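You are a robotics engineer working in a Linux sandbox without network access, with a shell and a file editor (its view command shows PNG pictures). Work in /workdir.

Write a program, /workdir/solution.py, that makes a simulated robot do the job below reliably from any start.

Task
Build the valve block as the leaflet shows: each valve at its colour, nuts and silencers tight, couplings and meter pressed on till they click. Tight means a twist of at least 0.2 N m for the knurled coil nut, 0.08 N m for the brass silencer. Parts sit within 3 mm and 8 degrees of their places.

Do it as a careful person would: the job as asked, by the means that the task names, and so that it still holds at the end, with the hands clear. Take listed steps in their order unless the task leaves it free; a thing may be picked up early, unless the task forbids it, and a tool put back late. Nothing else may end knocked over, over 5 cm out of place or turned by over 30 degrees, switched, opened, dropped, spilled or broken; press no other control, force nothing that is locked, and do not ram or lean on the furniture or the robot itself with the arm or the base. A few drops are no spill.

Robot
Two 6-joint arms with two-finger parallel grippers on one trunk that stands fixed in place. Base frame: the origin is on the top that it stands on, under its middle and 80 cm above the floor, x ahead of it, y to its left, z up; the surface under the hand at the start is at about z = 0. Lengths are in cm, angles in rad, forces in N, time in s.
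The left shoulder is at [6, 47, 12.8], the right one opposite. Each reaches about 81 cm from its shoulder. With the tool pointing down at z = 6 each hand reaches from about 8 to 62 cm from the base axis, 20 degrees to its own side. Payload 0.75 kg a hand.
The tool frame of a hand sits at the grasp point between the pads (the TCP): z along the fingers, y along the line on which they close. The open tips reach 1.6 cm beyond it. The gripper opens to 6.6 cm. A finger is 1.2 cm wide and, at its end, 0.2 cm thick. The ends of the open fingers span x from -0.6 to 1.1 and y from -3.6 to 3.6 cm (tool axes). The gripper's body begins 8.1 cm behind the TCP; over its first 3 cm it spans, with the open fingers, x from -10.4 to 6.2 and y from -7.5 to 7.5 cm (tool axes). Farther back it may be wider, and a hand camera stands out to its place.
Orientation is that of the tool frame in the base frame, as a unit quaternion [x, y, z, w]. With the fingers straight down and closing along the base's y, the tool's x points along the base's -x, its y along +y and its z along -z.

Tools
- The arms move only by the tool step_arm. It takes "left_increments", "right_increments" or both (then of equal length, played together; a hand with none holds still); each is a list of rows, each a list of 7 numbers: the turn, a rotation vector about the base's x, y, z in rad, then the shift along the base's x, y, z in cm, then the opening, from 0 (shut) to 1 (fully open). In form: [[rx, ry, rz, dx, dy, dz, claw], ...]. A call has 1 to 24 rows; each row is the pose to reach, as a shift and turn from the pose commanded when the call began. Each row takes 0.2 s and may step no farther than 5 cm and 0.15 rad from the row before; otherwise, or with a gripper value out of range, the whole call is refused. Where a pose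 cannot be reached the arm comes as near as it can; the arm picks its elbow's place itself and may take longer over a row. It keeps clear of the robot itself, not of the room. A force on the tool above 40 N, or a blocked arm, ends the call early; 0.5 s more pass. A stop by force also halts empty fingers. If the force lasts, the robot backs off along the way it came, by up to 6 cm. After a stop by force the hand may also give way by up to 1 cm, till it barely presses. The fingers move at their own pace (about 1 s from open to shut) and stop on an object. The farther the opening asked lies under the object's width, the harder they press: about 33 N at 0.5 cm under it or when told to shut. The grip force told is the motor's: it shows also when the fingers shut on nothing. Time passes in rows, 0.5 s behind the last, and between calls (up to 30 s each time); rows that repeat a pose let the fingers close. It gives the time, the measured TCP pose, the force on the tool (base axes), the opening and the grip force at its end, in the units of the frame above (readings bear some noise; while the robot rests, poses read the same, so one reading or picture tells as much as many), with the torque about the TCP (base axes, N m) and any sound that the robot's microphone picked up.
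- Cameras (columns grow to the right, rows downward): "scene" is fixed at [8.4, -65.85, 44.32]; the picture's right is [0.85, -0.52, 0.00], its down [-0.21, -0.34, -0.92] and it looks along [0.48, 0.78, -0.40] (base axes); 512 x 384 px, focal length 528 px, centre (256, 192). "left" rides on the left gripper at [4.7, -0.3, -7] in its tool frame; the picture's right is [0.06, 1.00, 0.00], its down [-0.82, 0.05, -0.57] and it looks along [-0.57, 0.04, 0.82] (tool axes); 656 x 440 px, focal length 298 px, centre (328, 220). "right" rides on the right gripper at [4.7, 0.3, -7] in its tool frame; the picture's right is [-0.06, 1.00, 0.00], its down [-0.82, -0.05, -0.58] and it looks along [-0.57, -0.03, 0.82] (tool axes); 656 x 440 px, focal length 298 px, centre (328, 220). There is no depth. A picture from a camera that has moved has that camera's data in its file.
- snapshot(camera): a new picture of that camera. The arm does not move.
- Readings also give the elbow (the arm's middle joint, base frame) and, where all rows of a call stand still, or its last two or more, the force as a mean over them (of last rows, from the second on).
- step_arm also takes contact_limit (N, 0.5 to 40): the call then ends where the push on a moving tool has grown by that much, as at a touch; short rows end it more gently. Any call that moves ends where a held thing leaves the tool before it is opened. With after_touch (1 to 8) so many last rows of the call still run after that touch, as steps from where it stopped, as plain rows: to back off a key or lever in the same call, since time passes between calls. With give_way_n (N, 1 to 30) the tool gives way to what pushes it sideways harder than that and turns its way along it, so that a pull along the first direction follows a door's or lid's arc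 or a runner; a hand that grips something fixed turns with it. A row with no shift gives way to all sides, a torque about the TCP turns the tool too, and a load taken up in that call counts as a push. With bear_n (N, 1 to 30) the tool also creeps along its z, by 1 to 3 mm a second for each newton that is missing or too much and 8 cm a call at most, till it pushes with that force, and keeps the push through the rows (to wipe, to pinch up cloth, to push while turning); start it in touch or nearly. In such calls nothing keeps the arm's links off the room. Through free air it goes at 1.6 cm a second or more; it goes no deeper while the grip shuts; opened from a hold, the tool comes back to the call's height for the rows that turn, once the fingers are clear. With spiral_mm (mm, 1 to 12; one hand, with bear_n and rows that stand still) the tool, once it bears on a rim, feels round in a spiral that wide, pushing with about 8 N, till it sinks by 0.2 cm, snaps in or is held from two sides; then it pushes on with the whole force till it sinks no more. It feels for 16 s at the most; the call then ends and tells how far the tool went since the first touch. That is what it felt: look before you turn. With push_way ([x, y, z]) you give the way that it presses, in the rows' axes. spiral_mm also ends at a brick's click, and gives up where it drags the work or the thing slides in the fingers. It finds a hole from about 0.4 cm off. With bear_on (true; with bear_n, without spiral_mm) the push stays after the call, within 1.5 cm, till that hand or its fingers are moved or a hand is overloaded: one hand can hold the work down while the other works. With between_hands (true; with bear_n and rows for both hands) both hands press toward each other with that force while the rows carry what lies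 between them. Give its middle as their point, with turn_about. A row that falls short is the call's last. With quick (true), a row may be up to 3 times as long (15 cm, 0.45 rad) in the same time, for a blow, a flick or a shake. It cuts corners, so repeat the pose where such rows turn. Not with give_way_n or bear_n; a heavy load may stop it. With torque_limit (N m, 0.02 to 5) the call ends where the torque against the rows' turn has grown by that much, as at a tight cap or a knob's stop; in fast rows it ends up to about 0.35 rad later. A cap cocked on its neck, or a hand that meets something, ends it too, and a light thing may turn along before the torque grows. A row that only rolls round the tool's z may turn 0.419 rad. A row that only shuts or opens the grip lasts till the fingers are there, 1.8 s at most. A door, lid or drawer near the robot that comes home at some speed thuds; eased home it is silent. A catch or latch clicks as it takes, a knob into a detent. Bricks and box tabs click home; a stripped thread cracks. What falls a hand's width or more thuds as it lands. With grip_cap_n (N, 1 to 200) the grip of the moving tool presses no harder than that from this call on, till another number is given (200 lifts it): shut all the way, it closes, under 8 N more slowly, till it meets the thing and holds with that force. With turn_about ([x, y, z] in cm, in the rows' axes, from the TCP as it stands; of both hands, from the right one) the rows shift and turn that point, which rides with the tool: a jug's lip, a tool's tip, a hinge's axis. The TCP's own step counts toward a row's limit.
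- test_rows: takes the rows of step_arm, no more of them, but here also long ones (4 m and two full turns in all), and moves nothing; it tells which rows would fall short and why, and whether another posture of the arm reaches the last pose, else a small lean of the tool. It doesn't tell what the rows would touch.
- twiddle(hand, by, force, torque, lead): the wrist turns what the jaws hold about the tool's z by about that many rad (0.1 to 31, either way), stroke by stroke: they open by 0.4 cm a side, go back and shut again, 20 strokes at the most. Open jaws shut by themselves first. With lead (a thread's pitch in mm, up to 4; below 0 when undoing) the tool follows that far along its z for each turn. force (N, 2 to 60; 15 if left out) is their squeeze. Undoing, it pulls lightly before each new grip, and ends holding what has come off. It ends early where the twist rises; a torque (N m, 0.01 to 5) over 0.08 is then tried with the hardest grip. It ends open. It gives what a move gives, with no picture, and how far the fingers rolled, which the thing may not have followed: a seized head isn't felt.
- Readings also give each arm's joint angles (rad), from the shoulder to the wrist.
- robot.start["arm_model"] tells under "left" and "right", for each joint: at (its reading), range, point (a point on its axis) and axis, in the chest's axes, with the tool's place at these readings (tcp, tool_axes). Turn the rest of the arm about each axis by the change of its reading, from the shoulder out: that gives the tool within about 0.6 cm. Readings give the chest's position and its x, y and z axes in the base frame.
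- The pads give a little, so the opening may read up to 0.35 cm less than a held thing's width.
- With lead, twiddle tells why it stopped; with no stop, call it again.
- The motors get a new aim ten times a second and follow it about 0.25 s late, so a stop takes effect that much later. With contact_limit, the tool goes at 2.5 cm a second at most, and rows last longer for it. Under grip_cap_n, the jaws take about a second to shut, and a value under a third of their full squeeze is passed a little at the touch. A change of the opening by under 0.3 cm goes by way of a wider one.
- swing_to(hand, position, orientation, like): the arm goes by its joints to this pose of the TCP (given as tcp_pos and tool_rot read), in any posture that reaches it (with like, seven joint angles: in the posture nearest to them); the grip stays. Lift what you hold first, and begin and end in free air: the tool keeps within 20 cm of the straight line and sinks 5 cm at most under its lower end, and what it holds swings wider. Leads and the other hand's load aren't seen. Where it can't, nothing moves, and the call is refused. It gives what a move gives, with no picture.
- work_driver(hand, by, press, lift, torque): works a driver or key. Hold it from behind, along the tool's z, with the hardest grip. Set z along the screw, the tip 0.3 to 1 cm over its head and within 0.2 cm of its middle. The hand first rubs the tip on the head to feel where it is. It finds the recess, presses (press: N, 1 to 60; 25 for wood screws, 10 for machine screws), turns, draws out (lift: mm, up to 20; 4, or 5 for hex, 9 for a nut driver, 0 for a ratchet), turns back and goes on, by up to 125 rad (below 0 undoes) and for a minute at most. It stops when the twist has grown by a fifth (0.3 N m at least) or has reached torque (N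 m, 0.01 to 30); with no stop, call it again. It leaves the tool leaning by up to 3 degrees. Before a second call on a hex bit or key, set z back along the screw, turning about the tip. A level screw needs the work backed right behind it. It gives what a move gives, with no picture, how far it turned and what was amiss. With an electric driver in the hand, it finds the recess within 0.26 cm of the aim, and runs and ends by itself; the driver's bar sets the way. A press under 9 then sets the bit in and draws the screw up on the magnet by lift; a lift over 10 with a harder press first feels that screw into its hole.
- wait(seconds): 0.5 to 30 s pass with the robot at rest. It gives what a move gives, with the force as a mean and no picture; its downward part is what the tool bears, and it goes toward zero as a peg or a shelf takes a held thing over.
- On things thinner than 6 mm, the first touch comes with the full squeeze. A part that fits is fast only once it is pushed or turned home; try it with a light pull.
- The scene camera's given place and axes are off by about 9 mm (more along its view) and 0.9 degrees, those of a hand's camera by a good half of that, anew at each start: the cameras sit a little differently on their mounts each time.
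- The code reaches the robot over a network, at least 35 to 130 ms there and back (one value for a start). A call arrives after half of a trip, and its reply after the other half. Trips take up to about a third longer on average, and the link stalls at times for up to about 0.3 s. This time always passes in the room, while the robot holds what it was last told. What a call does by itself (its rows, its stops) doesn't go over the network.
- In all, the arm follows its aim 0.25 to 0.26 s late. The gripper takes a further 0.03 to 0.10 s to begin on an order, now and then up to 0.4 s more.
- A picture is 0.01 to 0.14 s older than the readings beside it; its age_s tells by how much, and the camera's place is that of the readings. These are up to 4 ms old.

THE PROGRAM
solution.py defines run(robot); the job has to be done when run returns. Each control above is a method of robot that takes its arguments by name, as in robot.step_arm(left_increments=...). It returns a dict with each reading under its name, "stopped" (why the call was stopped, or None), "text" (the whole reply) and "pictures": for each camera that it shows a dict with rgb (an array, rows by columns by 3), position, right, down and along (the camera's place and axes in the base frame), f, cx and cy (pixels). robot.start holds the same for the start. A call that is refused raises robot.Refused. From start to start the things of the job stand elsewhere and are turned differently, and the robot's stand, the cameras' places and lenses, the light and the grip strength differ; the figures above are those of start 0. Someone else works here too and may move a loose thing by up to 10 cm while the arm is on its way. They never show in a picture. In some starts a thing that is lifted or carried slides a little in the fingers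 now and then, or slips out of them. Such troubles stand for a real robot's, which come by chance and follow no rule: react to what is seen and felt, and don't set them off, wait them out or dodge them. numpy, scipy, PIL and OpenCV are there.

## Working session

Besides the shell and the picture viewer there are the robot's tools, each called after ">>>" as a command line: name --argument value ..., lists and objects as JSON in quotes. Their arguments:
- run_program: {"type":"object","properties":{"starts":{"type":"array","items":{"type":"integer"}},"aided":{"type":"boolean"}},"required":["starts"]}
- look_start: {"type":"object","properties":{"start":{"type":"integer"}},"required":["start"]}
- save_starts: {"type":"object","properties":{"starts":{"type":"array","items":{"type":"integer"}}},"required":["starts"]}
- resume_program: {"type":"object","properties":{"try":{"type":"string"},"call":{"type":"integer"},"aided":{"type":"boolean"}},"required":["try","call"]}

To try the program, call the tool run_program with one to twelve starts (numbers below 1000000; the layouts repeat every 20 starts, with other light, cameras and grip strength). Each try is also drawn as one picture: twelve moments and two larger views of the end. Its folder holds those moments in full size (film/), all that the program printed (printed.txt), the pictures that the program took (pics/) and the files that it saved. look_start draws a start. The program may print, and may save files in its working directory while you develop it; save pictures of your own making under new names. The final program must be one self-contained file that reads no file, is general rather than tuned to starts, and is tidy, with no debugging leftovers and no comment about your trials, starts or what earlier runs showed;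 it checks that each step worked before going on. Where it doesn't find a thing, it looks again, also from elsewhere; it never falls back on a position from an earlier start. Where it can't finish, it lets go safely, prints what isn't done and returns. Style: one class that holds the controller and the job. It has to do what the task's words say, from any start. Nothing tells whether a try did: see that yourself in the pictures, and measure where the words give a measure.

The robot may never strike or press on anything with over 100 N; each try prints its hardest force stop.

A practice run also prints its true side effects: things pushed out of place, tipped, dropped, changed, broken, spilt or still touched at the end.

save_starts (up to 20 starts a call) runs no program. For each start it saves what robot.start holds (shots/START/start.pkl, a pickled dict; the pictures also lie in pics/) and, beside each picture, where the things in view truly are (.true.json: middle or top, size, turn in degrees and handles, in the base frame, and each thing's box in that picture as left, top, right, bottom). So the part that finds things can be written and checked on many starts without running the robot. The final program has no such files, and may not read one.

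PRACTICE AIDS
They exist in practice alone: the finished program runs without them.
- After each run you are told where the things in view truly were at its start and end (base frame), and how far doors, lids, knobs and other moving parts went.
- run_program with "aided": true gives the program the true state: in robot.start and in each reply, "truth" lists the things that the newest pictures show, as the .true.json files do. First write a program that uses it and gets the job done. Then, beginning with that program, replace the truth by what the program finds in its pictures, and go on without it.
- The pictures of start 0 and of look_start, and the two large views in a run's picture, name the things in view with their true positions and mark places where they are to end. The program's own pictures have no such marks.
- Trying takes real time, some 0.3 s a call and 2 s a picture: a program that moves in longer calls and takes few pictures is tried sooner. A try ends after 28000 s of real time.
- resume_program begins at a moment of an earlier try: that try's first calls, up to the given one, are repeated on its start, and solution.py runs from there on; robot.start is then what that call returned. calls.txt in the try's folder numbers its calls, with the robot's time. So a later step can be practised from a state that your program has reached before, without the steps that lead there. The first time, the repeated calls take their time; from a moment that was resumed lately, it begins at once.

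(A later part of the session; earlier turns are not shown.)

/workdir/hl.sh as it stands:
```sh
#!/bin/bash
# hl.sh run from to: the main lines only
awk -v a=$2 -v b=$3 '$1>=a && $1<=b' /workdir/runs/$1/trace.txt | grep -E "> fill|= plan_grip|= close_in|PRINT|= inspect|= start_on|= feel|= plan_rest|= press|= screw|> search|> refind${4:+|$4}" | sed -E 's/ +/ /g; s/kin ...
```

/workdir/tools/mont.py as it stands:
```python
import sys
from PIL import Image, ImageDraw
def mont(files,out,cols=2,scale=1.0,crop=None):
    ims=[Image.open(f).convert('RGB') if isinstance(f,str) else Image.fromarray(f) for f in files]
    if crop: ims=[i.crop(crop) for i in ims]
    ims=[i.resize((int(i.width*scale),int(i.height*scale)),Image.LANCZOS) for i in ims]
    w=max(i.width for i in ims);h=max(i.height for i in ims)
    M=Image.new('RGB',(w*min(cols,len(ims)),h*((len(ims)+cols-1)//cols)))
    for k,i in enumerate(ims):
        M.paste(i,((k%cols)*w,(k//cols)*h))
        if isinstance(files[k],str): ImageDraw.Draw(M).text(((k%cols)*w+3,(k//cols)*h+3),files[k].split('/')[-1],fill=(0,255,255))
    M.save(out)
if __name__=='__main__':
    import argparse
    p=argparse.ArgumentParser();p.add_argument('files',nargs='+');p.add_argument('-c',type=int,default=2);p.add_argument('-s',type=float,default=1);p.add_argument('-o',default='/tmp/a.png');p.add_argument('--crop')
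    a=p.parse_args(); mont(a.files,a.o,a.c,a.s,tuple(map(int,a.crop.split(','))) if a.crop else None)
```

```bash
cd /workdir && cat src/g_stock.py
```

```text
    # ------------------------------------------------------------ the loose parts

    def levels_at(self, point, overhang=1.0):
        """The heights on which a part at this place may rest."""
        levels, on_bench = [], apply(inv(self.base @ self.bench), point)
        for surface in (BLOCK, RACK, MAT, BOARD, TABLE):
            distance = outside(surface, point if surface is BLOCK else on_bench)
            if distance < overhang:
                levels.append(surface[4])
            if distance < -1.9:
                return levels

    def middle_of(self, part):
        return apply(self.base @ part.place, part.kind.middle)

    def is_taken(self, point, parts):
        return any(norm((self.middle_of(part) - point)[:2]) < 0.5 + part.kind.width / 2 for part in parts)

    def sight_part(self, view, kind, near, radius, others=(), thorough=True):
        """The best fit of a kind within a radius of a place, or None."""
        fits = [identify(view, kind, spot, self.levels_at(spot), thorough)
                for spot in spots([view], kind, self.scene, near, [2 * radius + 6] * 2)
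                if norm((spot - near)[:2]) < radius and not self.is_taken(spot, others)]
        return max(fits, key=MERIT, default=None)

    def part_from(self, kind, found):
        """A loose part from its fit. One that is nearly upright is taken to stand, unless it may lean on an edge."""
        frame = found.pose
        if kind is COIL or kind is GASKET:
            frame = max(frame, frame @ pose((np.pi, 0, 0), 2 * kind.middle), key=lambda either: either[2, 2])
        middle = apply(frame, kind.middle)
        on_edge = len(self.levels_at(middle, max(1.0, 1.4 * kind.width - 1.9))) > 1
        stands = tilt_of(frame) < (7 if on_edge else 19) * DEG
        if stands:
            frame = at(*middle[:2], found.level, 0 if kind is METER else yaw_of(frame))
        return SimpleNamespace(kind=kind, place=inv(self.base) @ frame, level=found.level, stands=stands,
                               merit=found.merit)

    def clear_views(self, views, spot):
        """The views that show a spot whole, the nearest first."""
        bodies = [shape.planes for shape in self.scene if shape.planes is not None]
        views = [view for view in views if len(in_sight(view, spot + ring(1.7, 0, corners=8))) == 8
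                 and not any(behind(planes, view.camera[:3, 3], spot[None])[0] for planes in bodies)]
        return sorted(views, key=lambda view: norm(view.camera[:3, 3] - spot) ** 2 / (view.camera[2, 3] - spot[2]))

    def missing(self, kind):
        return sum(seat.kind is kind for seat in self.seats) - sum(part.kind is kind for part in self.loose)

    def take_stock(self, views):
        """Lists the loose parts that the views show."""
        for view in views:
            self.frame_view(view)
        self.loose = []
        kinds = {seat.kind.name: seat.kind for seat in self.seats}.values()
        area = apply(self.base, (35, 0, 0)), (58, 112)
        candidates = [(kind, spot, self.clear_views(views, spot)) for kind in kinds
                      for spot in spots(views, kind, self.scene, *area)
                      if outside(BOARD, apply(inv(self.base @ self.bench), spot)) < 5 or abs(spot[1]) < 40
                      if not self.is_taken(spot, [other for other in self.ruled_out if other.kind is kind])]
        for rank, thorough, least in ((0, False, 0.6), (0, True, 0.52), (1, True, 0.52), (2, True, 0.35)):
            fits = [(kind, self.sight_part(view, kind, spot, 1.8, thorough=thorough))
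                    for kind, spot, clear in candidates if self.missing(kind) and not self.is_taken(spot, self.loose)
                    for view in (clear[rank:rank + 1] if least > 0.5 else clear[:rank + 1])]
            parts = [self.part_from(kind, found) for kind, found in fits if found and found.merit > least]
            for part in sorted(parts, key=lambda part: -part.merit):
                if self.missing(part.kind) and not self.is_taken(self.middle_of(part), self.loose):
                    self.loose.append(part)

    def search(self, kind):
        """Looks over the bench, and then from other places, till no part of a kind is missing."""
        views = []
        for stations in SURVEYS:
            for hand in sorted(self.hands, key=lambda hand: hand.parked):
                hand.opening = FULL_OPENING
                views += self.survey(hand, stations)
            for view in views[::-1]:
                self.frame_view(view)
                if self.follow_manifold(view, search=True):
                    break
            self.take_stock(views)
            if not self.missing(kind):
                return

    def choose(self, seat):
        """The loose part that is handiest for a seat."""
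        if self.missing(seat.kind):
            self.search(seat.kind)
        shoulders = [apply(self.base, hand.arm.points[1]) for hand in self.hands_for(seat)]
        parts = [part for part in self.loose if part.kind is seat.kind]
        if not parts:
            raise Setback("it isn't in sight")
        return min(parts, key=lambda part: (part.level != BLOCK[4],
                                            norm(shoulders - self.middle_of(part), axis=1).min()))

    def look_again(self, hand, part):
        """Fixes a part's pose from close by, or from above if it has been moved."""
        others = [other for other in self.loose if other is not part]
        middle, view = self.middle_of(part), self.look(hand)
        found = self.sight_part(view, part.kind, middle, 2.8, others)
        same = recognise(view, part.kind, self.base @ part.place, part.level)
        if same and not (found and found.merit > same.merit + 0.08 * part.merit):
            found = same
        for yaw in (0, -60):
            if not found or found.merit < 0.34:
                hand.opening = FULL_OPENING
                found = self.sight_part(self.view_of(hand, middle, yaw, 10, 0, 26), part.kind, middle, 13, others)
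        if not found or found.merit < 0.34:
            self.ruled_out.append(part)
            self.loose = others
            raise Setback("it is no longer where it was seen")
        vars(part).update(vars(self.part_from(part.kind, found)))

    # ------------------------------------------------------------ planning

    def obstacles(self, near, without=None):
        """The manifold and the loose parts round a place, as one solid."""
        model = self.scene + [shape for part in self.loose if part is not without
                              for shape in placed(part.kind.model, self.base @ part.place)]
        return solid([shape for shape in model if shape is model[0] or norm((shape.points.mean(0) - near)[:2]) < 17])

    def ground(self, margin=0.0):
        """The mat, the board and the table as one solid, widened by a margin."""
        surfaces = np.array([MAT, BOARD, TABLE]) + np.array([-1, 1, -1, 1, 0]) * margin
        return solid(placed([box(*surface, -9) for surface in surfaces], self.base @ self.bench))

    def strain(self, hand, tool):
        """A cost that grows toward the end of the arm's reach, toward the trunk and with an unusual yaw of the hand."""
        distance, wrist = stretch(hand.arm, inv(self.base) @ tool), apply(inv(self.base) @ tool, WRIST)
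        if distance >= REACH:
            return np.inf
        cramp = max(0, min(6 - wrist[0], 20 - hand.side * wrist[1]))
        return 0.15 * max(0, distance - 55) + 0.7 * cramp + 0.25 * abs(wrapped(heading_of(tool) + 0.3 * hand.side))

    @staticmethod
    def crowding(room):
        """A cost for the room that is left beside the hand."""
        return 4 * max(0, 0.9 - room) ** 2 if room > -0.1 else np.inf

    @staticmethod
    def grip_on(kind, spin=0.0, pitch=0.0):
        """The tool's pose in the axes of a part that it holds. A threaded part is held on the wrist's axis."""
        ahead = 0.08 if kind.torque else 0.3
        return pointing(UP * (kind.tips + TIPS - PADS), spin, pitch) @ at(-ahead, 0, -PADS)

    def hands_for(self, seat):
        """The hands that reach a seat."""
        tool = inv(self.base) @ at(*seat.place[:2], seat.peg + 0.6) @ self.grip_on(seat.kind)
        near, far = sorted(self.hands, key=lambda hand: stretch(hand.arm, tool))
        return [near, far] if stretch(far.arm, tool) < max(EASY_REACH, stretch(near.arm, tool) + 0.3) else [near]

    def plan_seating(self, hand, seat, grip):
        """The cost of putting a part on its seat with this grip, and the part's pose there."""
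        around = solid([shape for shape in self.scene if norm((shape.points.mean(0) - seat.place)[:2]) > 2])
        spin = heading_of(grip)
        best = np.inf, None
        for yaw in [0] if seat.kind.keyed else np.array([0, 30, -30, 60, -60, 90, -90]) * DEG - spin:
            goal = at(*seat.place, yaw)
            tool, hover = goal @ grip, at(*seat.place[:2], seat.peg + 0.4, yaw) @ grip
            cost = 0.5 * abs(wrapped(yaw + spin))
            if cost < best[0] and self.reaches(hand, hover, tool):
                room = gap(gripper(seat.kind.width + 1), raised(tool, max(0, 0.9 - seat.kind.tips)), around)
                cost += self.crowding(room + (-0.6 if seat.kind is METER else 0.3))
                best = min(best, (cost, goal), key=FIRST)
        return best

    def plan_grip(self, part, seat):
        """The best hand and grip for a loose part, and whether that grip takes it straight to its seat."""
        kind, frame, able = part.kind, self.base @ part.place, self.hands_for(seat)
        level_spin = 0 if part.stands else np.arctan2(frame[2, 1], frame[2, 0])
        spins = np.arange(0, 360, 15) * DEG + level_spin if kind.round else np.arange(4) * np.pi / 2
        options = []
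        for spin, pitch in product(spins, np.arange(-150, 151, 10)):
            grip = self.grip_on(kind, spin, pitch * DEG)
            tool, lengthwise = frame @ grip, not kind.round and abs(np.sin(spin)) > 0.5
            if tool[2, 2] > -np.cos(48 * DEG) or abs(tool[2, 1]) > np.sin(26 * DEG):
                continue
            for hand in self.hands:
                direct = part.stands and pitch == 0 and not lengthwise and any(hand is other for other in able)
                cost = self.strain(hand, tool @ at(z=-STANDOFF)) + self.strain(hand, tool) + 2 * abs(tool[2, 1])
                cost += (0 if direct else 3) + 0.04 * abs(pitch) + 0.6 * (pitch < 0) + 3 * lengthwise
                if not hand.parked and norm(self.tool(hand)[:3, 3] - tool[:3, 3]) < 10:
                    cost += min(0.6, norm(twist(self.tool(hand), tool)[:3]))
                for miss in (twist(self.base @ other, tool) for other in self.failed_grips):
                    cost += 1.5 * (norm(miss[3:]) < 2 and norm(miss[:3]) < 28 * DEG)
                options.append(SimpleNamespace(cost=cost, hand=hand, grip=grip, direct=direct,
                                               width=kind.width + 1.1 * lengthwise))
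        around, ground, ledges = self.obstacles(frame[:3, 3], part), self.ground(), self.ground(0.7)
        best, seatings = SimpleNamespace(cost=np.inf), {}
        for plan in sorted(options, key=lambda option: option.cost):
            if plan.cost >= best.cost:
                break
            plan.opening = min(plan.width + 2, FULL_OPENING)
            shape = gripper(plan.opening)
            too_deep = max(0, 0.05 - gap(shape, frame @ plan.grip, ground))
            plan.grip = plan.grip @ at(z=-too_deep)
            tool = frame @ plan.grip
            if too_deep > 0.45 or gap(shape, tool, ground) < -0.05:
                continue
            plan.room = gap(shape, tool, around)
            plan.cost += self.crowding(plan.room) + 2 * too_deep
            plan.cost += 2 * (-0.05 - gap(shape, tool, ledges)).clip(0)
            if plan.cost >= best.cost or not self.reaches(plan.hand, tool, tool @ at(z=-STANDOFF)):
                continue
            if plan.direct:
                key = (plan.hand.name, kind.keyed and plan.grip.tobytes())
                if key not in seatings:
                    seatings[key] = self.plan_seating(plan.hand, seat, plan.grip)[0]
                plan.direct = seatings[key] < np.inf
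                plan.cost += min(seatings[key], 3)
            if plan.cost < best.cost:
                best = plan
        if best.cost == np.inf:
            raise Setback("no hand can get at it")
        return best

    def free_spots(self, kind, margin):
        """Places on the mat, or else on the table, where a part can be put down, each with a cost."""
        x, y = np.mgrid[-19:14:0.5, -28:28.1:1.5].reshape(2, -1)
        on_bench = np.c_[x, y, np.where(x < BOARD[0], TABLE[4], MAT[4])]
        points = apply(self.base @ self.bench, on_bench)
        edge = np.where(x < BOARD[0], outside(BOARD, on_bench) - 2.5, -outside(MAT, on_bench))
        block = np.minimum(outside(BLOCK, points), outside(RACK, on_bench)) - kind.width / 2
        others = np.min([np.full(len(x), 9.0),
                         *(norm((points - self.middle_of(part))[:, :2], axis=1) - part.kind.width / 2
                           for part in self.loose + self.ruled_out)], 0) - kind.width / 2
        lack = sum((want + margin - room).clip(0) for want, room in ((2, edge), (1.2, block), (3, others)))
        costs = 2 * (x < BOARD[0]) + 0.7 * lack
        usable = (edge > 1.3) & (block > 0.8) & (others > 1.2) & (apply(inv(self.base), points)[:, 0] > 14)
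        return points[usable], costs[usable]

    def plan_rest(self, hand, seat):
        """The pose in which to put the held part down: upright if that can be, and in reach for its seat."""
        kind, held, taker = hand.held.kind, hand.held.pose, self.hands_for(seat)[0]
        lean = np.arctan2(-held[0, 2], -held[2, 2])
        pitches = {np.clip(lean, low * DEG, high * DEG) for low, high in ((-36, 53), (-30, 47), (-20, 35), (-8, 20))}
        stances = [(pitch, 2 * abs(lean - pitch) / kind.steady)
                   for pitch in pitches if abs(lean - pitch) <= kind.steady]
        stances += [(pitch, 12) for pitch in lean + np.array([-1, 1]) * np.pi / 2 if -38 * DEG < pitch < 54 * DEG]
        points, costs = self.free_spots(kind, 0 if abs(lean) < 45 * DEG else 1.2)
        for other, height in ((taker, 9), (hand, 7)):
            reaches = norm(apply(inv(self.base), points) + UP * (height - WRIST[2]) - other.arm.points[1], axis=1)
            costs = costs + 0.08 * (reaches - 50).clip(0) + 1.5 * (reaches - EASY_REACH).clip(0)
        spread = [index for rank, index in enumerate(np.argsort(costs)[:240]) if rank < 6 or rank % 8 == 0]
        options = []
        for (pitch, effort), yaw in product(stances, np.arange(-180, 180, 15) * DEG):
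            turn = pointing((0, 0, 0), yaw, pitch) @ held
            turn = at(*-turn[:2, 3], -foot_of(kind, turn)) @ turn
            for index in spread:
                frame = at(*points[index]) @ turn
                cost = costs[index] + effort + self.strain(hand, raised(frame @ inv(held), 4))
                options.append((cost + 2 * kind.keyed * abs(yaw_of(frame)), frame))
        ground, shape, best = self.ground(), gripper(round(hand.held.width + 1.6, 1)), (np.inf, None)
        for cost, frame in sorted(options, key=FIRST):
            if cost >= best[0]:
                break
            drop = foot_of(kind, frame) - self.lowest(hand, frame @ inv(held))
            tool = raised(frame @ inv(held), min(drop, 0.7))
            if gap(shape, tool, ground) > -0.2 and self.reaches(hand, tool, raised(tool, 4)):
                around = self.obstacles(frame[:3, 3])
                cost += self.crowding(min(gap(shape, tool, around), gap(kind.solid, frame, around) + 0.2))
                best = min(best, (cost, frame), key=FIRST)
        if best[1] is None:
            raise Setback("there is no free spot for it")
        return best[1]
```

```bash
cd /workdir && cat src/h_work.py
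```

```text
    # ------------------------------------------------------------ taking and putting down

    def close_in(self, hand, kind, frame, level, grip, width):
        """Centres the open fingers on a part by eye, shuts them and checks the hold."""
        tool = frame @ grip
        for _ in range(5 if kind.torque else 3):
            self.settle(hand, tool)
            view = self.look(hand)
            found = close_up(view, kind, frame, level)
            if found.score < 0.33:
                raise Setback("it isn't between the fingers")
            middle = apply(found.pose, kind.middle)
            turn = 0 if kind.round else twist(frame, found.pose)[2]
            shift = at(*middle, turn) @ at(*-apply(frame, kind.middle))
            frame, tool = shift @ frame, shift @ tool
            miss = twist(np.eye(4), inv(view.tool) @ tool)
            if np.all(np.abs(miss[2:]) < [5 * DEG, 0.15 if kind.torque else 0.3, 0.35, 0.25]):
                break
        if np.any(np.abs(miss[3:]) > [0.25 if kind.torque else 0.6, 0.9, 0.5]):
            raise Setback("the fingers don't get round it")
        self.set_fingers(hand, 0)
        if not -0.5 < self.width(hand) - width < 0.3:
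            self.set_fingers(hand, width + 2)
            raise Setback("the fingers didn't get hold of it")
        spin = twist(np.eye(4), inv(frame) @ found.pose)[2] if len(kind.spins) > 1 else 0
        depth = (inv(self.tool(hand)) @ tool)[2, 3]
        return SimpleNamespace(kind=kind, pose=at(miss[3], 0, depth) @ inv(grip) @ at(yaw=spin), width=self.width(hand))

    def pick(self, seat):
        """Picks up a part for a seat. Gives the hand, and whether the part can go straight there."""
        self.base[2, 3] = inv(self.bench)[2, 3]
        part = self.choose(seat)
        for looks in range(4):
            plan = self.plan_grip(part, seat)
            hand, frame = plan.hand, self.base @ part.place
            standoff = frame @ plan.grip @ at(z=-STANDOFF)
            way = twist(self.tool(hand), standoff)
            hand.opening = plan.opening
            if looks and norm(way[3:]) < 2.5 and norm(way[:3]) < 20 * DEG:
                break
            self.failed_grips.append(inv(self.base) @ frame @ plan.grip)
            self.travel(hand, standoff)
            self.failed_grips.pop()
            if looks < 3:
                self.look_again(hand, part)
        tool = frame @ plan.grip
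        self.move(hand, self.reading_for(hand, tool @ at(z=-2.6)), pace=1.5)
        self.settle(hand, tool @ at(z=-2.6), 0.25, 0.5, 2)
        self.failed_grips.append(inv(self.base) @ tool)
        caution = {"contact_limit": 22} if plan.room < 0.5 else {}
        if not self.move(hand, self.reading_for(hand, tool), pace=1, **caution):
            raise Setback("something is in the fingers' way")
        hand.held = self.close_in(hand, part.kind, frame, part.level, plan.grip, plan.width)
        self.loose = [other for other in self.loose if other is not part]
        self.failed_grips.pop()
        self.lift(hand, 4.5)
        return hand, plan.direct

    def check_hold(self, hand, view, pushed):
        """Sees whether the held part has slid across the pads or along the fingers, or a push has turned it.

        A large part shows both slides at once, by its size; a small one is taken to have slid one way only.
        """
        kind, held, fixed = hand.held.kind, hand.held.pose, 0.002
        spin = 0.02 if not kind.round or len(kind.spins) > 1 else fixed / 4
        sight, axes = [(view, inv(hand.camera), view.hidden)], pose(held[:3, :3].T, kind.middle)

        def rated(doubt, turn, across, along, start):
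            spread = [fixed / 4, turn, spin, across, 0.1, along]
            found = max((fit(sight, model, held, spread, CLOSE_REACHES, start @ held, axes)
                         for model in kind.close_ups), key=SCORE)
            needless = turn > fixed and abs(twist(held, found.pose)[1]) < 5 * DEG
            return found.score - doubt - needless, found.pose

        if kind.width > SLIM:
            fits = [rated(0, fixed / 4, 0.3, 0.3, at(z=slid)) for slid in (0, -0.3, 0.3, -0.6, 0.6, 0.9)]
        else:
            fits = [rated(0, fixed / 4, 0.3, fixed, np.eye(4))]
            fits += [rated(0.03, fixed / 4, fixed, 0.3, at(z=slid)) for slid in (0, -0.4, 0.45)]
        fits += [rated(0.1 if pushed else 0.2, 0.1, 0.3, 0.3, pose((0, lean * DEG, 0), UP * (PADS + 0.2)) @ at(z=-PADS))
                 for lean in ((0, -14, 14, -28, 28) if pushed else (0, -14, 14))]
        score, found = max(fits, key=FIRST)
        if score > 0.3:
            hand.held.pose = found

    def watch(self, hand, search=False, pushed=False):
        """Measures the held part and the manifold in one picture; gives that, and whether it showed the manifold."""
        view = self.look(hand)
        self.check_hold(hand, view, pushed)
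        view.hidden = view.hidden | silhouette(view, hand.held.kind.model, inv(hand.camera) @ hand.held.pose, 4)
        return view, self.follow_manifold(view, search)

    def release(self, hand, height=STANDOFF):
        hand.held = None
        self.set_fingers(hand, self.width(hand) + 1.5, rows=3)
        self.lift(hand, height)

    def put_down(self, hand, seat):
        """Puts the held part on a free spot, for the other hand or for a better grip."""
        kind = hand.held.kind
        for _ in range(4):
            frame = self.plan_rest(hand, seat)
            level = foot_of(kind, frame)
            tool = frame @ inv(hand.held.pose)
            lookout = self.drawn_in(hand, raised(tool @ at(-2), 7))
            self.travel(hand, lookout if self.reaches(hand, lookout) else raised(tool, 4))
            spot = SimpleNamespace(kind=kind, place=inv(self.base) @ frame, level=level, stands=True, merit=1)
            view, _ = self.watch(hand)
            if norm((self.base @ spot.place - frame)[:2, 3]) > 1.5:
                continue
            area = np.vstack([ring(radius + 0.3, level, *frame[:2, 3]) for radius in np.linspace(0, kind.width / 2, 5)])
            pixels = in_sight(view, area[outside(BLOCK, area) > 0.8])
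            if len(pixels) < 10 or likeness(view, "bench", pixels[None]).mean() > 0.8:
                break
            self.ruled_out.append(spot)
        else:
            raise Setback("there is no free spot for it")
        tool = frame @ inv(hand.held.pose)
        tool = raised(tool, level + 0.08 - self.lowest(hand, tool))
        self.move(hand, self.reading_for(hand, raised(tool, 3.5)), self.reading_for(hand, raised(tool, 1.3)), pace=2)
        self.settle(hand, raised(tool, 1.3), 0.2, 0.4, 2)
        self.move(hand, self.reading_for(hand, tool), pace=0.6)
        if self.tool(hand)[2, 3] > tool[2, 3] + 0.2:
            self.settle(hand, tool, 0.5, 0.2, 1)
        spot.stands = tilt_of(frame) < 60 * DEG
        spot.place = inv(self.base) @ (at(*frame[:2, 3], level, yaw_of(frame)) if spot.stands else frame)
        self.loose.append(spot)
        self.at_seat = False
        self.release(hand)

    # ------------------------------------------------------------ fitting

    def held_pose(self, hand):
        return self.tool(hand) @ hand.held.pose

    def refind_manifold(self, hand):
        """Looks for the manifold from farther off, as it has been moved."""
        for stance in ((0, 15, 0, 30), (-50, 15, 0, 32), (0, 25, -20, 36)):
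            view = self.view_of(hand, (-2, 0, 0), *stance)
            if self.follow_manifold(view, search=True):
                return
        raise Setback("the manifold isn't in sight")

    def align(self, hand, goal):
        """Brings the held part to a pose over the manifold, by eye."""
        for _ in range(4):
            self.settle(hand, goal @ inv(hand.held.pose), 0.1, 0.25, 3)
            self.watch(hand)
            if self.askew(hand) or norm((self.held_pose(hand) - goal)[:2, 3]) < 0.12:
                return

    @staticmethod
    def askew(hand, degrees=7):
        """Whether the held part has turned between the pads."""
        return hand.held.pose[2, 2] > -np.cos(degrees * DEG)

    def feel_for_peg(self, hand, seat, hover, spiral):
        """Lowers the held part onto its peg, and feels round where it lands on the rim; tells whether it went on."""
        for depth in (0.3, 0.65):
            self.move(hand, self.shouldered(hand, hand.angles, seat.peg - depth - self.held_pose(hand)[2, 3]), pace=0.4)
            if self.push(hand) > 9:
                break
        if seat.kind.torque:
            self.bear(hand, 6)
        groping = spiral and self.held_pose(hand)[2, 3] > seat.peg - 0.3
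        if groping:
            self.bear(hand, 6, np.zeros((2, 6)), spiral_mm=spiral)
        self.watch(hand, pushed=True)
        foot, enough = self.held_pose(hand)[:3, 3], 0.21 if spiral or seat.kind.torque else 0.3
        over = foot[2] < seat.peg - enough and norm(foot[:2] - seat.place[:2]) < 0.45
        if self.clicked or over and not self.askew(hand, 20 if seat.kind.torque else 7):
            if groping and not self.clicked:
                self.settle(hand, raised(hover, foot[2] - hover[2, 3]) @ inv(hand.held.pose), 0.15, 0.3, 2)
            return True
        self.ease_off(hand)
        self.move(hand, self.shouldered(hand, hand.angles, 1.2), pace=0.4)
        return False

    def start_on_peg(self, hand, seat):
        """Carries the held part to its peg and feels it on; tells whether that worked."""
        self.clicked, self.at_seat = False, True
        for _ in range(3):
            goal = self.plan_seating(hand, seat, inv(hand.held.pose))[1]
            if goal is None:
                return False
            hover = raised(goal, seat.peg + 0.4 - seat.place[2])
            self.travel(hand, self.overhead(hand, hover @ inv(hand.held.pose)))
            before = self.tool(hand)
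            if not self.watch(hand, search=True)[1]:
                self.refind_manifold(hand)
            elif norm((self.tool(hand) - before)[:3, 3]) < 1.5:
                break
        for spiral in (0, 0, 3, 5, 5) if seat.kind.torque or seat.kind.clicks else (4, 6, 6):
            if not self.askew(hand):
                tool = hover @ inv(hand.held.pose)
                self.move(hand, self.reading_for(hand, self.drawn_in(hand, raised(tool, 1.5))), pace=2.5)
                self.move(hand, self.reading_for(hand, raised(tool, 0.2)), pace=1)
                self.align(hand, hover)
            if self.askew(hand):
                break
            if self.feel_for_peg(hand, seat, hover, spiral):
                return True
            self.lift(hand, max(0.5, seat.peg + 0.6 - self.held_pose(hand)[2, 3]))
        return False

    def slide_down(self, hand, seat, stop, wiggle):
        """Slides the held part down its stud to a height; first it is wiggled by so many degrees under a light push."""
        if wiggle:
            turns = wiggle * DEG * np.sin(np.arange(12) * np.pi / 5) * (np.arange(12) < 10)
            self.bear(hand, 5, np.outer(turns - seat.kind.keyed * yaw_of(self.held_pose(hand)), np.eye(6)[2]))
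            self.watch(hand, pushed=True)
        frame = self.held_pose(hand)
        if frame[2, 3] > stop + 0.25:
            tool = at(*seat.place[:2], 0, 0 if seat.kind.keyed else yaw_of(frame)) @ inv(hand.held.pose)
            heights = np.linspace(frame[2, 3], stop, 2 + int((frame[2, 3] - stop) / 1.8))[1:]
            self.move(hand, *(self.reading_for(hand, raised(tool, height)) for height in heights), pace=0.7,
                      contact_limit=12 if wiggle else 20)
            self.watch(hand, pushed=True)

    def slide_home(self, hand, seat):
        """Slides the held part down its stud and over the dowel. A gasket drops the last bit, unless it has caught."""
        low = seat.place[2] + 0.1
        if self.held_pose(hand)[2, 3] < DOWEL_TOP + 0.7:
            self.slide_down(hand, seat, low, 3)
            stops, wiggles = [low], [7]
        else:
            stops, wiggles = [DOWEL_TOP + 0.4, max(low, DOWEL_TOP - 0.55)] if low < DOWEL_TOP else [low], [0, 0, 3, 7]
        for stop in stops:
            for wiggle in wiggles:
                if self.held_pose(hand)[2, 3] > stop + (0.3 if wiggle else 0.25):
                    self.slide_down(hand, seat, stop, wiggle)
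            if self.held_pose(hand)[2, 3] > stop + 0.6:
                break
        return True

    def press_home(self, hand, seat):
        """Presses the held part on, ever harder, till it clicks."""
        for force in (10, 13, 16):
            if not self.clicked:
                self.bear(hand, force)
        return self.clicked

    def regrip(self, hand, seat, frame):
        """Takes hold of a part that is on its peg, from above it."""
        kind, tool = seat.kind, self.tool(hand)
        grip = self.grip_on(kind, heading_of(tool) - yaw_of(frame) if kind.round else 0)
        grip = raised(grip, max(0, 0.15 - kind.tips))
        height = tool[2, 3] - (frame @ grip)[2, 3]
        if height > 3.2:
            self.move(hand, self.reading_for(hand, raised(frame @ grip, 2.2)), pace=2)
        if height > 1.2:
            self.settle(hand, raised(frame @ grip, 1.8), 0.25, 0.5, 3)
            self.move(hand, self.reading_for(hand, frame @ grip), pace=1)
        hand.held = self.close_in(hand, kind, frame, frame[2, 3], grip, kind.width)

    def follow_peg(self, hand, seat):
        """Shifts the job's frame to where the held part shows its peg to be."""
        self.base = at(*seat.place[:2] - self.held_pose(hand)[:2, 3]) @ self.base

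    def wind_back(self, hand, seat, height):
        """Lets go of a threaded part, rolls the wrist back and takes hold again."""
        self.follow_peg(hand, seat)
        hand.held = None
        self.set_fingers(hand, seat.kind.width + 1.4)
        if seat.place[2] < 1:
            self.lift(hand, 2.5)
        if not self.roll(hand, -STROKE - self.rolled(hand), 0.41, torque_limit=0.25):
            raise Setback("the open fingers catch on something")
        self.regrip(hand, seat, at(*seat.place[:2], height))

    def tighten(self, hand, needed):
        """Turns on in small steps while the torque grows; gives the highest torque that the part has borne."""
        torques = []
        while len(torques) < 9 and self.rolled(hand) < STROKE + 0.12:
            self.roll(hand, 0.04 + 0.25 * needed, 0.05, still=3)
            torques.append(self.twisting(hand))
            if len(torques) > 1 and (np.mean(torques[-2:]) > needed + 0.03 or max(torques[-2:]) < 0.025):
                break
        return max((np.mean(pair) for pair in zip(torques, torques[1:])), default=0)

    def stroke(self, hand, needed):
        """Turns the held part as far as the wrist rolls; tells whether it got tight on the way."""
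        for _ in range(4):
            ran = self.roll(hand, STROKE - self.rolled(hand), 0.245, torque_limit=0.04 + 0.55 * needed)
            if abs(self.width(hand) - hand.held.width) > 0.25:
                raise Setback("the fingers slide off it")
            borne = 0 if ran and self.twisting(hand) < 0.02 + 0.4 * needed else self.tighten(hand, needed)
            if borne > 0.02 + 0.4 * needed or self.rolled(hand) > STROKE - 0.5:
                break
        return borne > needed + 0.01

    def screw_home(self, hand, seat):
        """Screws the held part down stroke by stroke; tells whether it is tight."""
        kind = seat.kind
        height = np.clip(self.held_pose(hand)[2, 3], seat.place[2], seat.peg - 0.44)
        for _ in range(12):
            start = self.rolled(hand)
            if self.stroke(hand, kind.torque):
                self.follow_peg(hand, seat)
                return True
            height = max(seat.place[2], height - kind.pitch * (self.rolled(hand) - start) / (2 * np.pi))
            self.wind_back(hand, seat, height)
        return False

    def inspect(self, hand, seat):
        """From above a seat, the pose in which a part sits on its peg; None where there is none."""
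        kind, view = seat.kind, self.look(hand)
        clear, hidden = view.hidden, silhouette(view, kind.model, inv(view.camera) @ at(*seat.place), 6)
        view.hidden = clear | hidden
        self.follow_manifold(view)
        spin = 0.05 if not kind.round or len(kind.spins) > 1 else 0.0005
        heights = np.arange(seat.place[2], seat.peg - 0.2, 0.5)
        screens = [shape for shape in self.scene[1:] if shape.planes is not None
                   and norm((shape.points.mean(0) - seat.place)[:2]) < 7
                   and shape.points[:, 2].max() > seat.place[2] + 0.1]
        guesses = [at(*seat.place[:2], height, turn * DEG) for height in heights for turn in kind.spins]
        fits = [fit([(view, inv(view.camera), clear)], model + placed(screens, inv(guess), 0), guess,
                    [0.002, 0.002, spin, 0.006, 0.006, 0.3], (6, 4, 2))
                for guess, model in product(guesses, kind.close_ups)]
        found = max(fits, key=lambda found: found.score - 0.01 * found.pose[2, 3])
        return found.pose if found.score > 0.33 and found.pose[2, 3] > seat.place[2] - 0.45 else None

    def return_to(self, seat):
        """Takes an empty hand over a seat. Gives the hand and the pose of the part on the peg, if there is one."""
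        hand = self.hands_for(seat)[0]
        spins = [0, np.pi / 2, -np.pi / 2] if seat.kind is METER else [0]
        grips = [self.grip_on(seat.kind, spin) for spin in spins]
        _, goal, grip = min(((*self.plan_seating(hand, seat, grip), grip) for grip in grips), key=FIRST)
        if goal is None:
            raise Setback("no hand reaches the seat")
        hand.opening = min(seat.kind.width + 1.4, FULL_OPENING)
        self.travel(hand, self.overhead(hand, goal @ grip))
        if not self.follow_manifold(self.look(hand), search=True):
            self.refind_manifold(hand)
        self.travel(hand, self.overhead(hand, goal @ grip))
        return hand, self.inspect(hand, seat)

    def bring(self, seat):
        """Gets a loose part onto a seat's peg, putting it down on the way as often as need be."""
        for _ in range(7):
            hand, direct = self.pick(seat)
            if direct and self.start_on_peg(hand, seat):
                return hand
            self.put_down(hand, seat)
        raise Setback("it doesn't go on")

    @staticmethod
    def is_home(seat, frame):
        return frame[2, 3] < seat.place[2] + 0.27 and (seat.kind.round or abs(yaw_of(frame)) < 7 * DEG)

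    def fill(self, seat):
        """Fits the part of one seat and checks it; tells whether that was done."""
        kind = seat.kind
        drive_home = self.screw_home if kind.torque else self.press_home if kind.clicks else self.slide_home
        self.at_seat, self.failed_grips, fast, misfits = False, [], False, 0
        for _ in range(10):
            on_peg = False
            try:
                hand, frame = self.return_to(seat) if self.at_seat else (None, None)
                if frame is None:
                    self.loose = [] if self.at_seat else self.loose
                    self.at_seat, fast, misfits = False, False, 0
                    hand = self.bring(seat)
                if not (fast and self.is_home(seat, frame)):
                    on_peg = True
                    if not hand.held:
                        self.regrip(hand, seat, frame)
                    fast = drive_home(hand, seat)
                    if self.is_stuck(hand, seat, fast, misfits):
                        on_peg = False
                        self.lift(hand, seat.peg + 1.5 - seat.place[2])
                        raise Setback("it is stuck on its peg")
                    self.release(hand)
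                    frame = self.inspect(hand, seat)
                if frame is None:
                    raise Setback("it isn't to be seen on its peg")
                if not (fast and self.is_home(seat, frame)):
                    misfits += 1
                    raise Setback("it isn't home")
                self.scene = self.scene + placed(kind.model, at(*seat.place, yaw_of(frame)), 0.5)
                return True
            except (Setback, self.robot.Refused) as trouble:
                print(f"{kind.name}: {trouble}")
                self.let_go(seat, on_peg)
        return False

    def is_stuck(self, hand, seat, fast, misfits):
        """Whether the held part should come off its peg for a fresh start."""
        if seat.kind.torque or seat.kind.clicks and fast:
            return False
        if seat.kind.clicks:
            self.watch(hand, pushed=True)
        high = self.held_pose(hand)[2, 3] > seat.place[2] + (0.2 if seat.kind.clicks else 0.9)
        return high and (misfits > 1 or self.askew(hand))

    def let_go(self, seat, on_peg):
        """Frees the hands after a setback; a part that is being carried is put down first."""
        for hand in self.hands:
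            if hand.held and not on_peg:
                with suppress(Setback, self.robot.Refused):
                    self.put_down(hand, seat)
            if hand.held or self.lowest(hand, self.tool(hand)) < CLEAR - 1:
                with suppress(Setback, self.robot.Refused):
                    self.release(hand)

    def run(self):
        try:
            self.take_stock(self.calibrate())
            while self.seats and self.fill(self.seats[0]):
                print(f"{self.seats.pop(0).kind.name} fitted")
        except (Setback, self.robot.Refused) as trouble:
            print(trouble)
        for hand in self.hands:
            with suppress(Setback, self.robot.Refused):
                if not hand.parked:
                    self.park(hand)
        left = ", ".join(seat.kind.name for seat in self.seats)
        print(f"Not done: {left}" if left else "The valve block is built.")


def run(robot):
    ValveBlockJob(robot).run()
```

```bash
cd /workdir && cat dev/wrap.py; cat dev/h.py; cat dev/ck.py; cat /tmp/sub.py; cat mk.sh
```

```text
# ================================================================ development wrapper
import pickle, time, traceback, os
np.set_printoptions(precision=2, suppress=True, linewidth=220)
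ALL_KINDS = {k.name: k for k in [GASKET, *VALVES.values(), COIL, NUT, COUPLING, SILENCER, METER]}
class Pk(pickle.Pickler):
    def persistent_id(p, o):
        if isinstance(o, SimpleNamespace) and any(o is k for k in ALL_KINDS.values()): return ('kind', o.name)
        if isinstance(o, Shape): return ('shape', tuple(o))
        if isinstance(o, Seat): return ('seat', o.kind.name, o.place)
class Up(pickle.Unpickler):
    def persistent_load(p, i):
        return ALL_KINDS[i[1]] if i[0] == 'kind' else Shape(*i[1]) if i[0] == 'shape' else next(s for s in SEATS if s.kind.name == i[1] and s.place == i[2])
class Proxy:
    def __init__(p, robot): p.robot = robot; p.start = robot.start; p.Refused = robot.Refused; p.n = 0; p.last = robot.start; p.t = 0
    def __getattr__(p, name):
        def f(**k):
            p.n += 1
            if p.t > STOP_AT + 150: raise SystemExit
            r = getattr(p.robot, name)(**k); p.last = r; p.t = r.get('t', p.t); return r
        return f
def brief(o):
    if isinstance(o, np.ndarray):
        if o.shape == (4, 4):
            f = o @ pose((0, np.pi, 0)) if o[2, 2] < -.5 else o
            return f"<{o[0,3]:.2f} {o[1,3]:.2f} {o[2,3]:.2f} y{yaw_of(f)/DEG:.0f} t{tilt_of(f)/DEG:.1f}>"
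        return str(o) if o.size < 7 else f'arr{o.shape}'
    if isinstance(o, Seat): return f'{o.kind.name}@{o.place}'
    if isinstance(o, (float, np.floating)): return f'{o:.2f}'
    if isinstance(o, (tuple, list)): return '(' + ', '.join(map(brief, o[:6])) + (')' if len(o) < 7 else f', ..{len(o)})')
    if isinstance(o, SimpleNamespace):
        if hasattr(o, 'name'): return o.name
        if hasattr(o, 'image'): return f'view{getattr(o, "n", "")}'
        return '{' + ' '.join(f'{k}={brief(v)}' for k, v in vars(o).items() if k not in ('edges', 'information')) + '}'
    return str(o)
class Dev(ValveBlockJob):
    def __init__(s, robot, resume=None):
        s.out = open('trace.txt', 'w', buffering=1); s.depth = 0; s.log = []; s.stack = []; robot = Proxy(robot)
        super().__init__(robot) if not resume else None
        s.summary = []; job = JOBS.get(int(os.getcwd().split('start')[-1]))
        if job and not resume: s.seats = [SEATS[i] for i in job]
        if resume:
            d = Up(open(resume, 'rb')).load(); robot.n = d.pop('n'); vars(s).update(d); s.robot = robot; s.resumed = True
    def say(s, *a): print(f'{s.robot.n:4d} {s.robot.t:6.1f} ' + ' ' * s.depth + ' '.join(map(str, a)), file=s.out)
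    def note(s, *a): s.say('  note', *map(brief, a))
    def checkpoint(s, name):
        d = {k: v for k, v in vars(s).items() if k not in ('robot', 'out', 'log', 'depth', 'stack')}
        d['reply'] = {k: v for k, v in s.reply.items() if k != 'pictures'}; d['n'] = s.robot.n
        Pk(open(name + '.pkl', 'wb')).dump(d); s.say('CHECKPOINT', name, s.robot.n)
    def calibrate(s):
        return [] if getattr(s, 'resumed', False) else super().calibrate()
    def take_stock(s, views):
        if not views: return
        seats = s.seats
        if not s.summary and not s.loose: s.seats = list(SEATS)
        super().take_stock(views); s.seats = seats
        for p in s.loose: s.say('   stock', p.kind.name, brief(s.base @ p.place), brief(p.merit), p.level)
    def fill(s, seat):
        s.checkpoint(f'c{SEATS.index(seat)}'); s.save()
        if s.robot.t > STOP_AT: return False
        t, n = s.robot.t, s.robot.n
        try: ok = super().fill(seat)
        except Exception:
            ok = False; print(traceback.format_exc()[-500:]); s.say(traceback.format_exc()); s.let_go(seat, True)
        s.summary.append(f"{seat.kind.name[:3]}{s.robot.t - t:.0f}{'' if ok else 'FAIL'}")
        return True
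    def step(s, hand, rows, **o):
        try: return super().step(hand, rows, **o)
        finally:
            r = s.reply; n = hand.name
            extra = [l for l in r['text'].split('\n') if not l.startswith(('left', 'right', 'chest', 't:', 'stopped'))]
            s.say('step', n[0], len(rows), o or '', brief(s.tool(hand)), 'F', r[n + '_ft_force'], 'Mz', r[n + '_moment'][2], 'w', r[n + '_grip_width'], 'q6 %.2f/%.2f' % (hand.angles[5], hand.aim[5]), r['stopped'] or '', extra or '')
    def look(s, hand):
        v = super().look(hand); v.n = s.robot.n
        T = s.robot.last.get('truth')
        s.log.append(dict(n=v.n, hand=hand.name, focal=v.focal, centre=v.centre, angles=v.angles, width=v.width, tool=v.tool, camera=v.camera, eye=hand.camera, white=hand.white, base=s.base.copy(), truth=T, tag='/'.join(s.stack[-2:]), left=len(s.seats), held=hand.held and (hand.held.kind.name, hand.held.pose)))
        return v
    def watch(s, hand, search=False, pushed=False):
        b = s.base.copy(); t = s.tool(hand); r = super().watch(hand, search, pushed); P = s.held_pose(hand)
        s.say('  held', brief(hand.held.pose), 'part at', brief(P), 'drift', (s.tool(hand) - t)[:3, 3], s.true(hand.held.kind, P)); return r
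    def true(s, kind, P):
        c = apply(inv(s.base) @ P, kind.middle); key = {'nut': 'nut', 'coil': 'solenoid coil'}.get(kind.name, kind.name)
        T = [t for t in s.robot.last.get('truth') or [] if key in t['name']]
        if not T: return ''
        t = min(T, key=lambda t: norm(t['centre'] - c)); return f"TRUE {t['centre']} y{t['yaw']} t{t['tilt']} foot {t['foot_top_z'][0] - 4.5:.2f}"
    def missing(s, kind): return max(0, super().missing(kind))
    def choose(s, seat):
        part = super().choose(seat)
        return min((p for p in s.loose if p.kind is seat.kind), key=lambda p: (p.stands, p is not part)) if JOBS and not any(p.merit == 1 for p in s.loose if p.kind is seat.kind) else part
    def save(s):
        pickle.dump(dict(views=s.log, start={k: v for k, v in s.robot.start.items() if k != 'pictures'}), open('views.pkl', 'wb'))
def traced(name):
    inner = getattr(Dev, name)
    def f(s, *a, **k):
        s.say('>', name, *map(brief, a)); s.depth += 1; s.stack.append(name); t = time.process_time()
        try:
            r = inner(s, *a, **k); t = time.process_time() - t
            if r is not None: s.say('=', name, brief(r), f'[{t:.1f}s]' if t > 1 else '')
            return r
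        except Exception as e: s.say('!', name, repr(e)); raise
        finally: s.depth -= 1; s.stack.pop()
    setattr(Dev, name, f)
for _n in TRACED:
    if hasattr(Dev, _n): traced(_n)
def run(robot):
    s = Dev(robot, RESUME); inner = close_up
    def noted(*a): f = inner(*a); s.note('close', f.score, f.pose); return f
    globals()['close_up'] = noted
    import builtins, resource
    said = {}
    def quiet(*a):
        s.say('PRINT', *a)
        if not str(a[0]).endswith('fitted'): said.setdefault(str(a[0])[:60], []).append(s.robot.n)
    globals()['print'] = lambda *a, **k: builtins.print(*a, **k) if k else quiet(*a)
    try: s.run()
    except SystemExit: builtins.print('CUT OFF')
    except Exception: traceback.print_exc(); s.say(traceback.format_exc())
    finally: s.save(); builtins.print(*(f'{k} {v[:3]}x{len(v)};' for k, v in said.items())); builtins.print(' '.join(s.summary), 'cpu', round(time.process_time()), 'MB', resource.getrusage(0).ru_maxrss // 1024)
"dev helpers: loads the source pieces into one namespace"
import glob,pickle,sys,os,time
_src=os.environ.get('SRC') or '/workdir/dev/all.py'
if not os.environ.get('SRC'):
    _t=''.join(open(f).read() for f in sorted(glob.glob('/workdir/src/*.py')))
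    if not os.path.exists(_src) or open(_src).read()!=_t: open(_src,'w').write(_t)
exec(compile(open(_src).read(),_src,'exec'))
exec(open('/workdir/dev/helpers.py').read())
"loads a checkpoint into a job without a robot"
exec(open('/workdir/dev/h.py').read())
_w=open('/workdir/dev/wrap.py').read(); exec(_w[:_w.index('class Dev(')])
def job(run,c):
    d=Up(open(f'/workdir/runs/{run}/c{c}.pkl','rb')).load(); J=ValveBlockJob.__new__(ValveBlockJob); vars(J).update(d); J.failed_grips=[]; return J
def sub(f,a,b,n=1):
    p='/workdir/src/'+f; s=open(p).read(); assert s.count(a)>=1,(f,a); assert n!=1 or s.count(a)==1,(f,a,s.count(a)); open(p,'w').write(s.replace(a,b))
#!/bin/bash
# usage: mk.sh [resume.pkl] [stop_at]
cd /workdir
{ cat src/*.py
  echo; echo "RESUME = $( [ -n "$1" ] && [ "$1" != - ] && echo "'/workdir/runs/$1.pkl'" || echo None )"
  echo "STOP_AT = ${2:-2400}"; echo "JOBS = ${JOBS:-dict()}"
  echo "TRACED = 'calibrate take_stock search choose look_again sight_part plan_grip plan_rest close_in pick watch release put_down refind_manifold align start_on_peg feel_for_peg slide_home press_home regrip wind_back tighten is_stuck screw_home inspect return_to bring fill let_go park'.split()"
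  cat dev/wrap.py; } > solution.py
python -c "import ast;ast.parse(open('/workdir/solution.py').read())"
```

```bash
cd /workdir && cat dev/helpers.py | head -80; cat tools/la.py; ./hl.sh 022_start617 275 330 | cut -c1-200 | head -60
```

```text
sys.path.insert(0,'/workdir/tools')
from mont import mont
np.set_printoptions(precision=2,suppress=True,linewidth=200)
def draw(view,frame,edges,sc=2,im=None,gamma=.7):
    if im is None: im=cv2.resize((255*(np.clip(view.image,0,255)/255.)**gamma).astype(np.uint8),None,fx=sc,fy=sc,interpolation=cv2.INTER_CUBIC)
    for u,e,w in zip(project(view,apply(frame,edges.points)),edges.miss,edges.sharp):
        cv2.circle(im,(int((u[0]+.5)*sc),int((u[1]+.5)*sc)),1,(0,255,0) if abs(e)<.9 and w>.3 else (255,0,255) if w>.3 else (0,120,255),-1)
    return im
def load(run): return pickle.load(open(f'/workdir/runs/{run}/log.pkl','rb'))
def views(run):
    D=load(run); V=[]
    for d in D['views']:
        v=SimpleNamespace(**d); v.image=v.image.astype(np.float32); v.hidden=silhouette(v,fingers(v.width),inv(v.eye),4); V.append(v)
    return D,V
NAMES={'valve gasket':GASKET,'solenoid coil':COIL,'knurled coil nut':NUT,'outlet coupling':COUPLING,'brass silencer':SILENCER,**{k.name:k for k in VALVES.values()}}
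KINDS={k.name:k for k in [*NAMES.values(),METER]}
def wviews(run):
    D,V=views(run); H={}
    for hand in('left','right'):
        G=np.vstack([colours_at(v,np.array([[x,y,0] for x in(-5.5,-3.5,-1.5,2.4) for y in(-9,-3,3,9)])) for v in V[:20] if v.hand==hand]); G=G[G.max(1)<235]
        H[hand]=SimpleNamespace(name=hand,white=np.median(G/G.mean(1,keepdims=True),0))
    for v in V: v.hand=H[v.hand]
    T={}
    for v in V:
        for t in v.truth or []:
            if not any(k[0]==t['name'] and norm(np.array(k[1])-t['centre'])<.8 for k in T): T[t['name'],tuple(t['centre'])]=t
    D['truth']=list(T.values())
    for t in D['truth']: t['c']=apply(D['base'],t['centre']); t['kind']=NAMES.get(t['name'],METER if 'meter' in t['name'] else None)
    return D,V
RUNS=sorted(r.split('/')[-1] for r in glob.glob('/workdir/runs/015_*'))
def run_views(run):
    "the views of a dev try, by call number"
    from PIL import Image
    d=f'/workdir/runs/{run}'; L=pickle.load(open(d+'/views.pkl','rb'))['views']
    calls=[int(l.split()[0]) for l in open(d+'/calls.txt') if 'snapshot' in l]
    files=sorted((f for f in glob.glob(d+'/pics/*.png') if int(f.split('/')[-1].split('_')[0])>0),key=lambda f:int(f.split('/')[-1].split('_')[0]))
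    F=dict(zip(calls[::-1],files[::-1])); M={m['n']:m for m in L}
    def get(n):
        v=SimpleNamespace(**M[n]); v.rgb=np.array(Image.open(F[n]).convert('RGB')); v.image=cv2.GaussianBlur(v.rgb.astype(np.float32),(0,0),.7)
        v.hand=SimpleNamespace(name=v.hand,white=v.white,camera=v.eye); v.hidden=silhouette(v,fingers(v.width),inv(v.eye),4); return v
    get.meta=M; return get
"look_again views, fitted anew"
import sys,re; sys.path.insert(0,'/workdir/dev')
exec(open('/workdir/dev/ck.py').read())
from multiprocessing import Pool
def one(run):
    G=run_views(run); out=[]; lines=open(f'/workdir/runs/{run}/trace.txt').read().split('\n'); J=None
    for i,l in enumerate(lines):
        m=re.search(r'CHECKPOINT c(\d+)',l)
        if m: J=job(run,int(m[1]))
        m=re.search(r'> sight_part view(\d+) (.+?) \[(.+?)\] 2.80',l)
        if not m: continue
        n=int(m[1]); k=KINDS[m[2]]; near=np.array(m[3].split(),float); v=G(n); J.base=v.base
        o=re.search(r'pose=<(\S+) (\S+) (\S+) y(\S+) t(\S+)>.*merit=(\S+?)}',lines[i+1])
        T=[t for t in v.truth or [] if (NAMES.get(t['name']) or ('meter' in t['name'] and METER)) is k]
        t=min(T,key=lambda t:norm((apply(v.base,t['centre'])-near)[:2]),default=None)
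        if t and norm((apply(v.base,t['centre'])-near)[:2])>2.8: t=None
        f=J.sight_part(v,k,near,2.8,[p for p in J.loose if norm((J.middle_of(p)-near)[:2])>3.2])
        q=re.search(r'place=<(\S+) (\S+) (\S+) y(\S+) t(\S+)> level=(\S+) stands=(\S+)',lines[i-1])
        if q and q[7]=='True':
            P=v.base@at(float(q[1]),float(q[2]),float(q[3]),float(q[4])*DEG); g=recognise(v,k,P,float(q[6]))
            if g and f and abs(tilt_of(g.pose)-tilt_of(f.pose))>5*DEG: print('  known wins',run[-3:],n,k.name,brief(g.pose),round(g.merit,2),f and (brief(f.pose),round(f.merit,2)),t and t['tilt'])
            f=g if g and not(f and f.merit>g.merit+.07) else f
        def tl(x): return min(x,180-x) if k is COIL or k is GASKET else x
        out.append(dict(run=run[-3:],n=n,kind=k.name.split()[-1],old=o and (tl(float(o[5])),float(o[6])),new=f and (tl(tilt_of(f.pose)/DEG),f.merit),true=t and tl(t['tilt']),level=f and f.level,truelevel=t and t['foot_top_z'][0]-4.5))
    return out
runs=sorted(r.split('/')[-1] for r in glob.glob('/workdir/runs/'+sys.argv[1]+'_*'))
R=sum(Pool(2).map(one,runs,1),[]); pickle.dump(R,open('/tmp/la.pkl','wb'))
for kind in sorted({r['kind'] for r in R}):
    S=[r for r in R if r['kind']==kind and (r['true'] is None or r['true']<2) and r['old'] and r['new']]
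    for key in('old','new'):
        A=np.array([r[key] for r in S]); print(kind,key,len(A),'tilt q50/90/max',np.quantile(A[:,0],[.5,.9,1]).round(1),'>6:',(A[:,0]>6).sum(),'>9:',(A[:,0]>9).sum(),'merit q5/50',np.quantile(A[:,1],[.05,.5]).round(2))
for r in R:
    if (r['true'] or 0)>=2 or not r['new'] or r['new'][0]>9 or r['true'] is not None and abs(r['level']-r['truelevel'])>.4: print(*(brief(x) for x in r.values()))
 278 410.3 = inspect <-0.00 -6.01 0.64 y0 t0.1> 
 278 410.3 PRINT red valve fitted
 278 410.3 > fill yellow valve@(0, 0.0, 0.6)
 278 410.3 = plan_grip {cost=4.00 left grip=<-0.30 0.00 2.45 y180 t0.0> direct=False w3.20 room=5.64} 
 281 416.9 = plan_grip {cost=4.12 left grip=<-0.30 0.00 2.45 y180 t0.0> direct=False w3.20 room=6.40} 
 288 424.8 = close_in {yellow valve pose=<0.25 0.00 2.30 y180 t0.0> w3.10} 
 289 426.7 = plan_rest <-8.89 12.59 -2.20 y0 t0.0> 
 298 444.6 = plan_grip {cost=0.34 right grip=<0.30 0.00 2.45 y0 t0.0> direct=True w3.20 room=1.33} 
 308 462.6 = close_in {yellow valve pose=<0.38 0.00 2.52 y0 t0.0> w3.10} 
 322 476.4 = feel_for_peg True 
 322 476.4 = start_on_peg True
```

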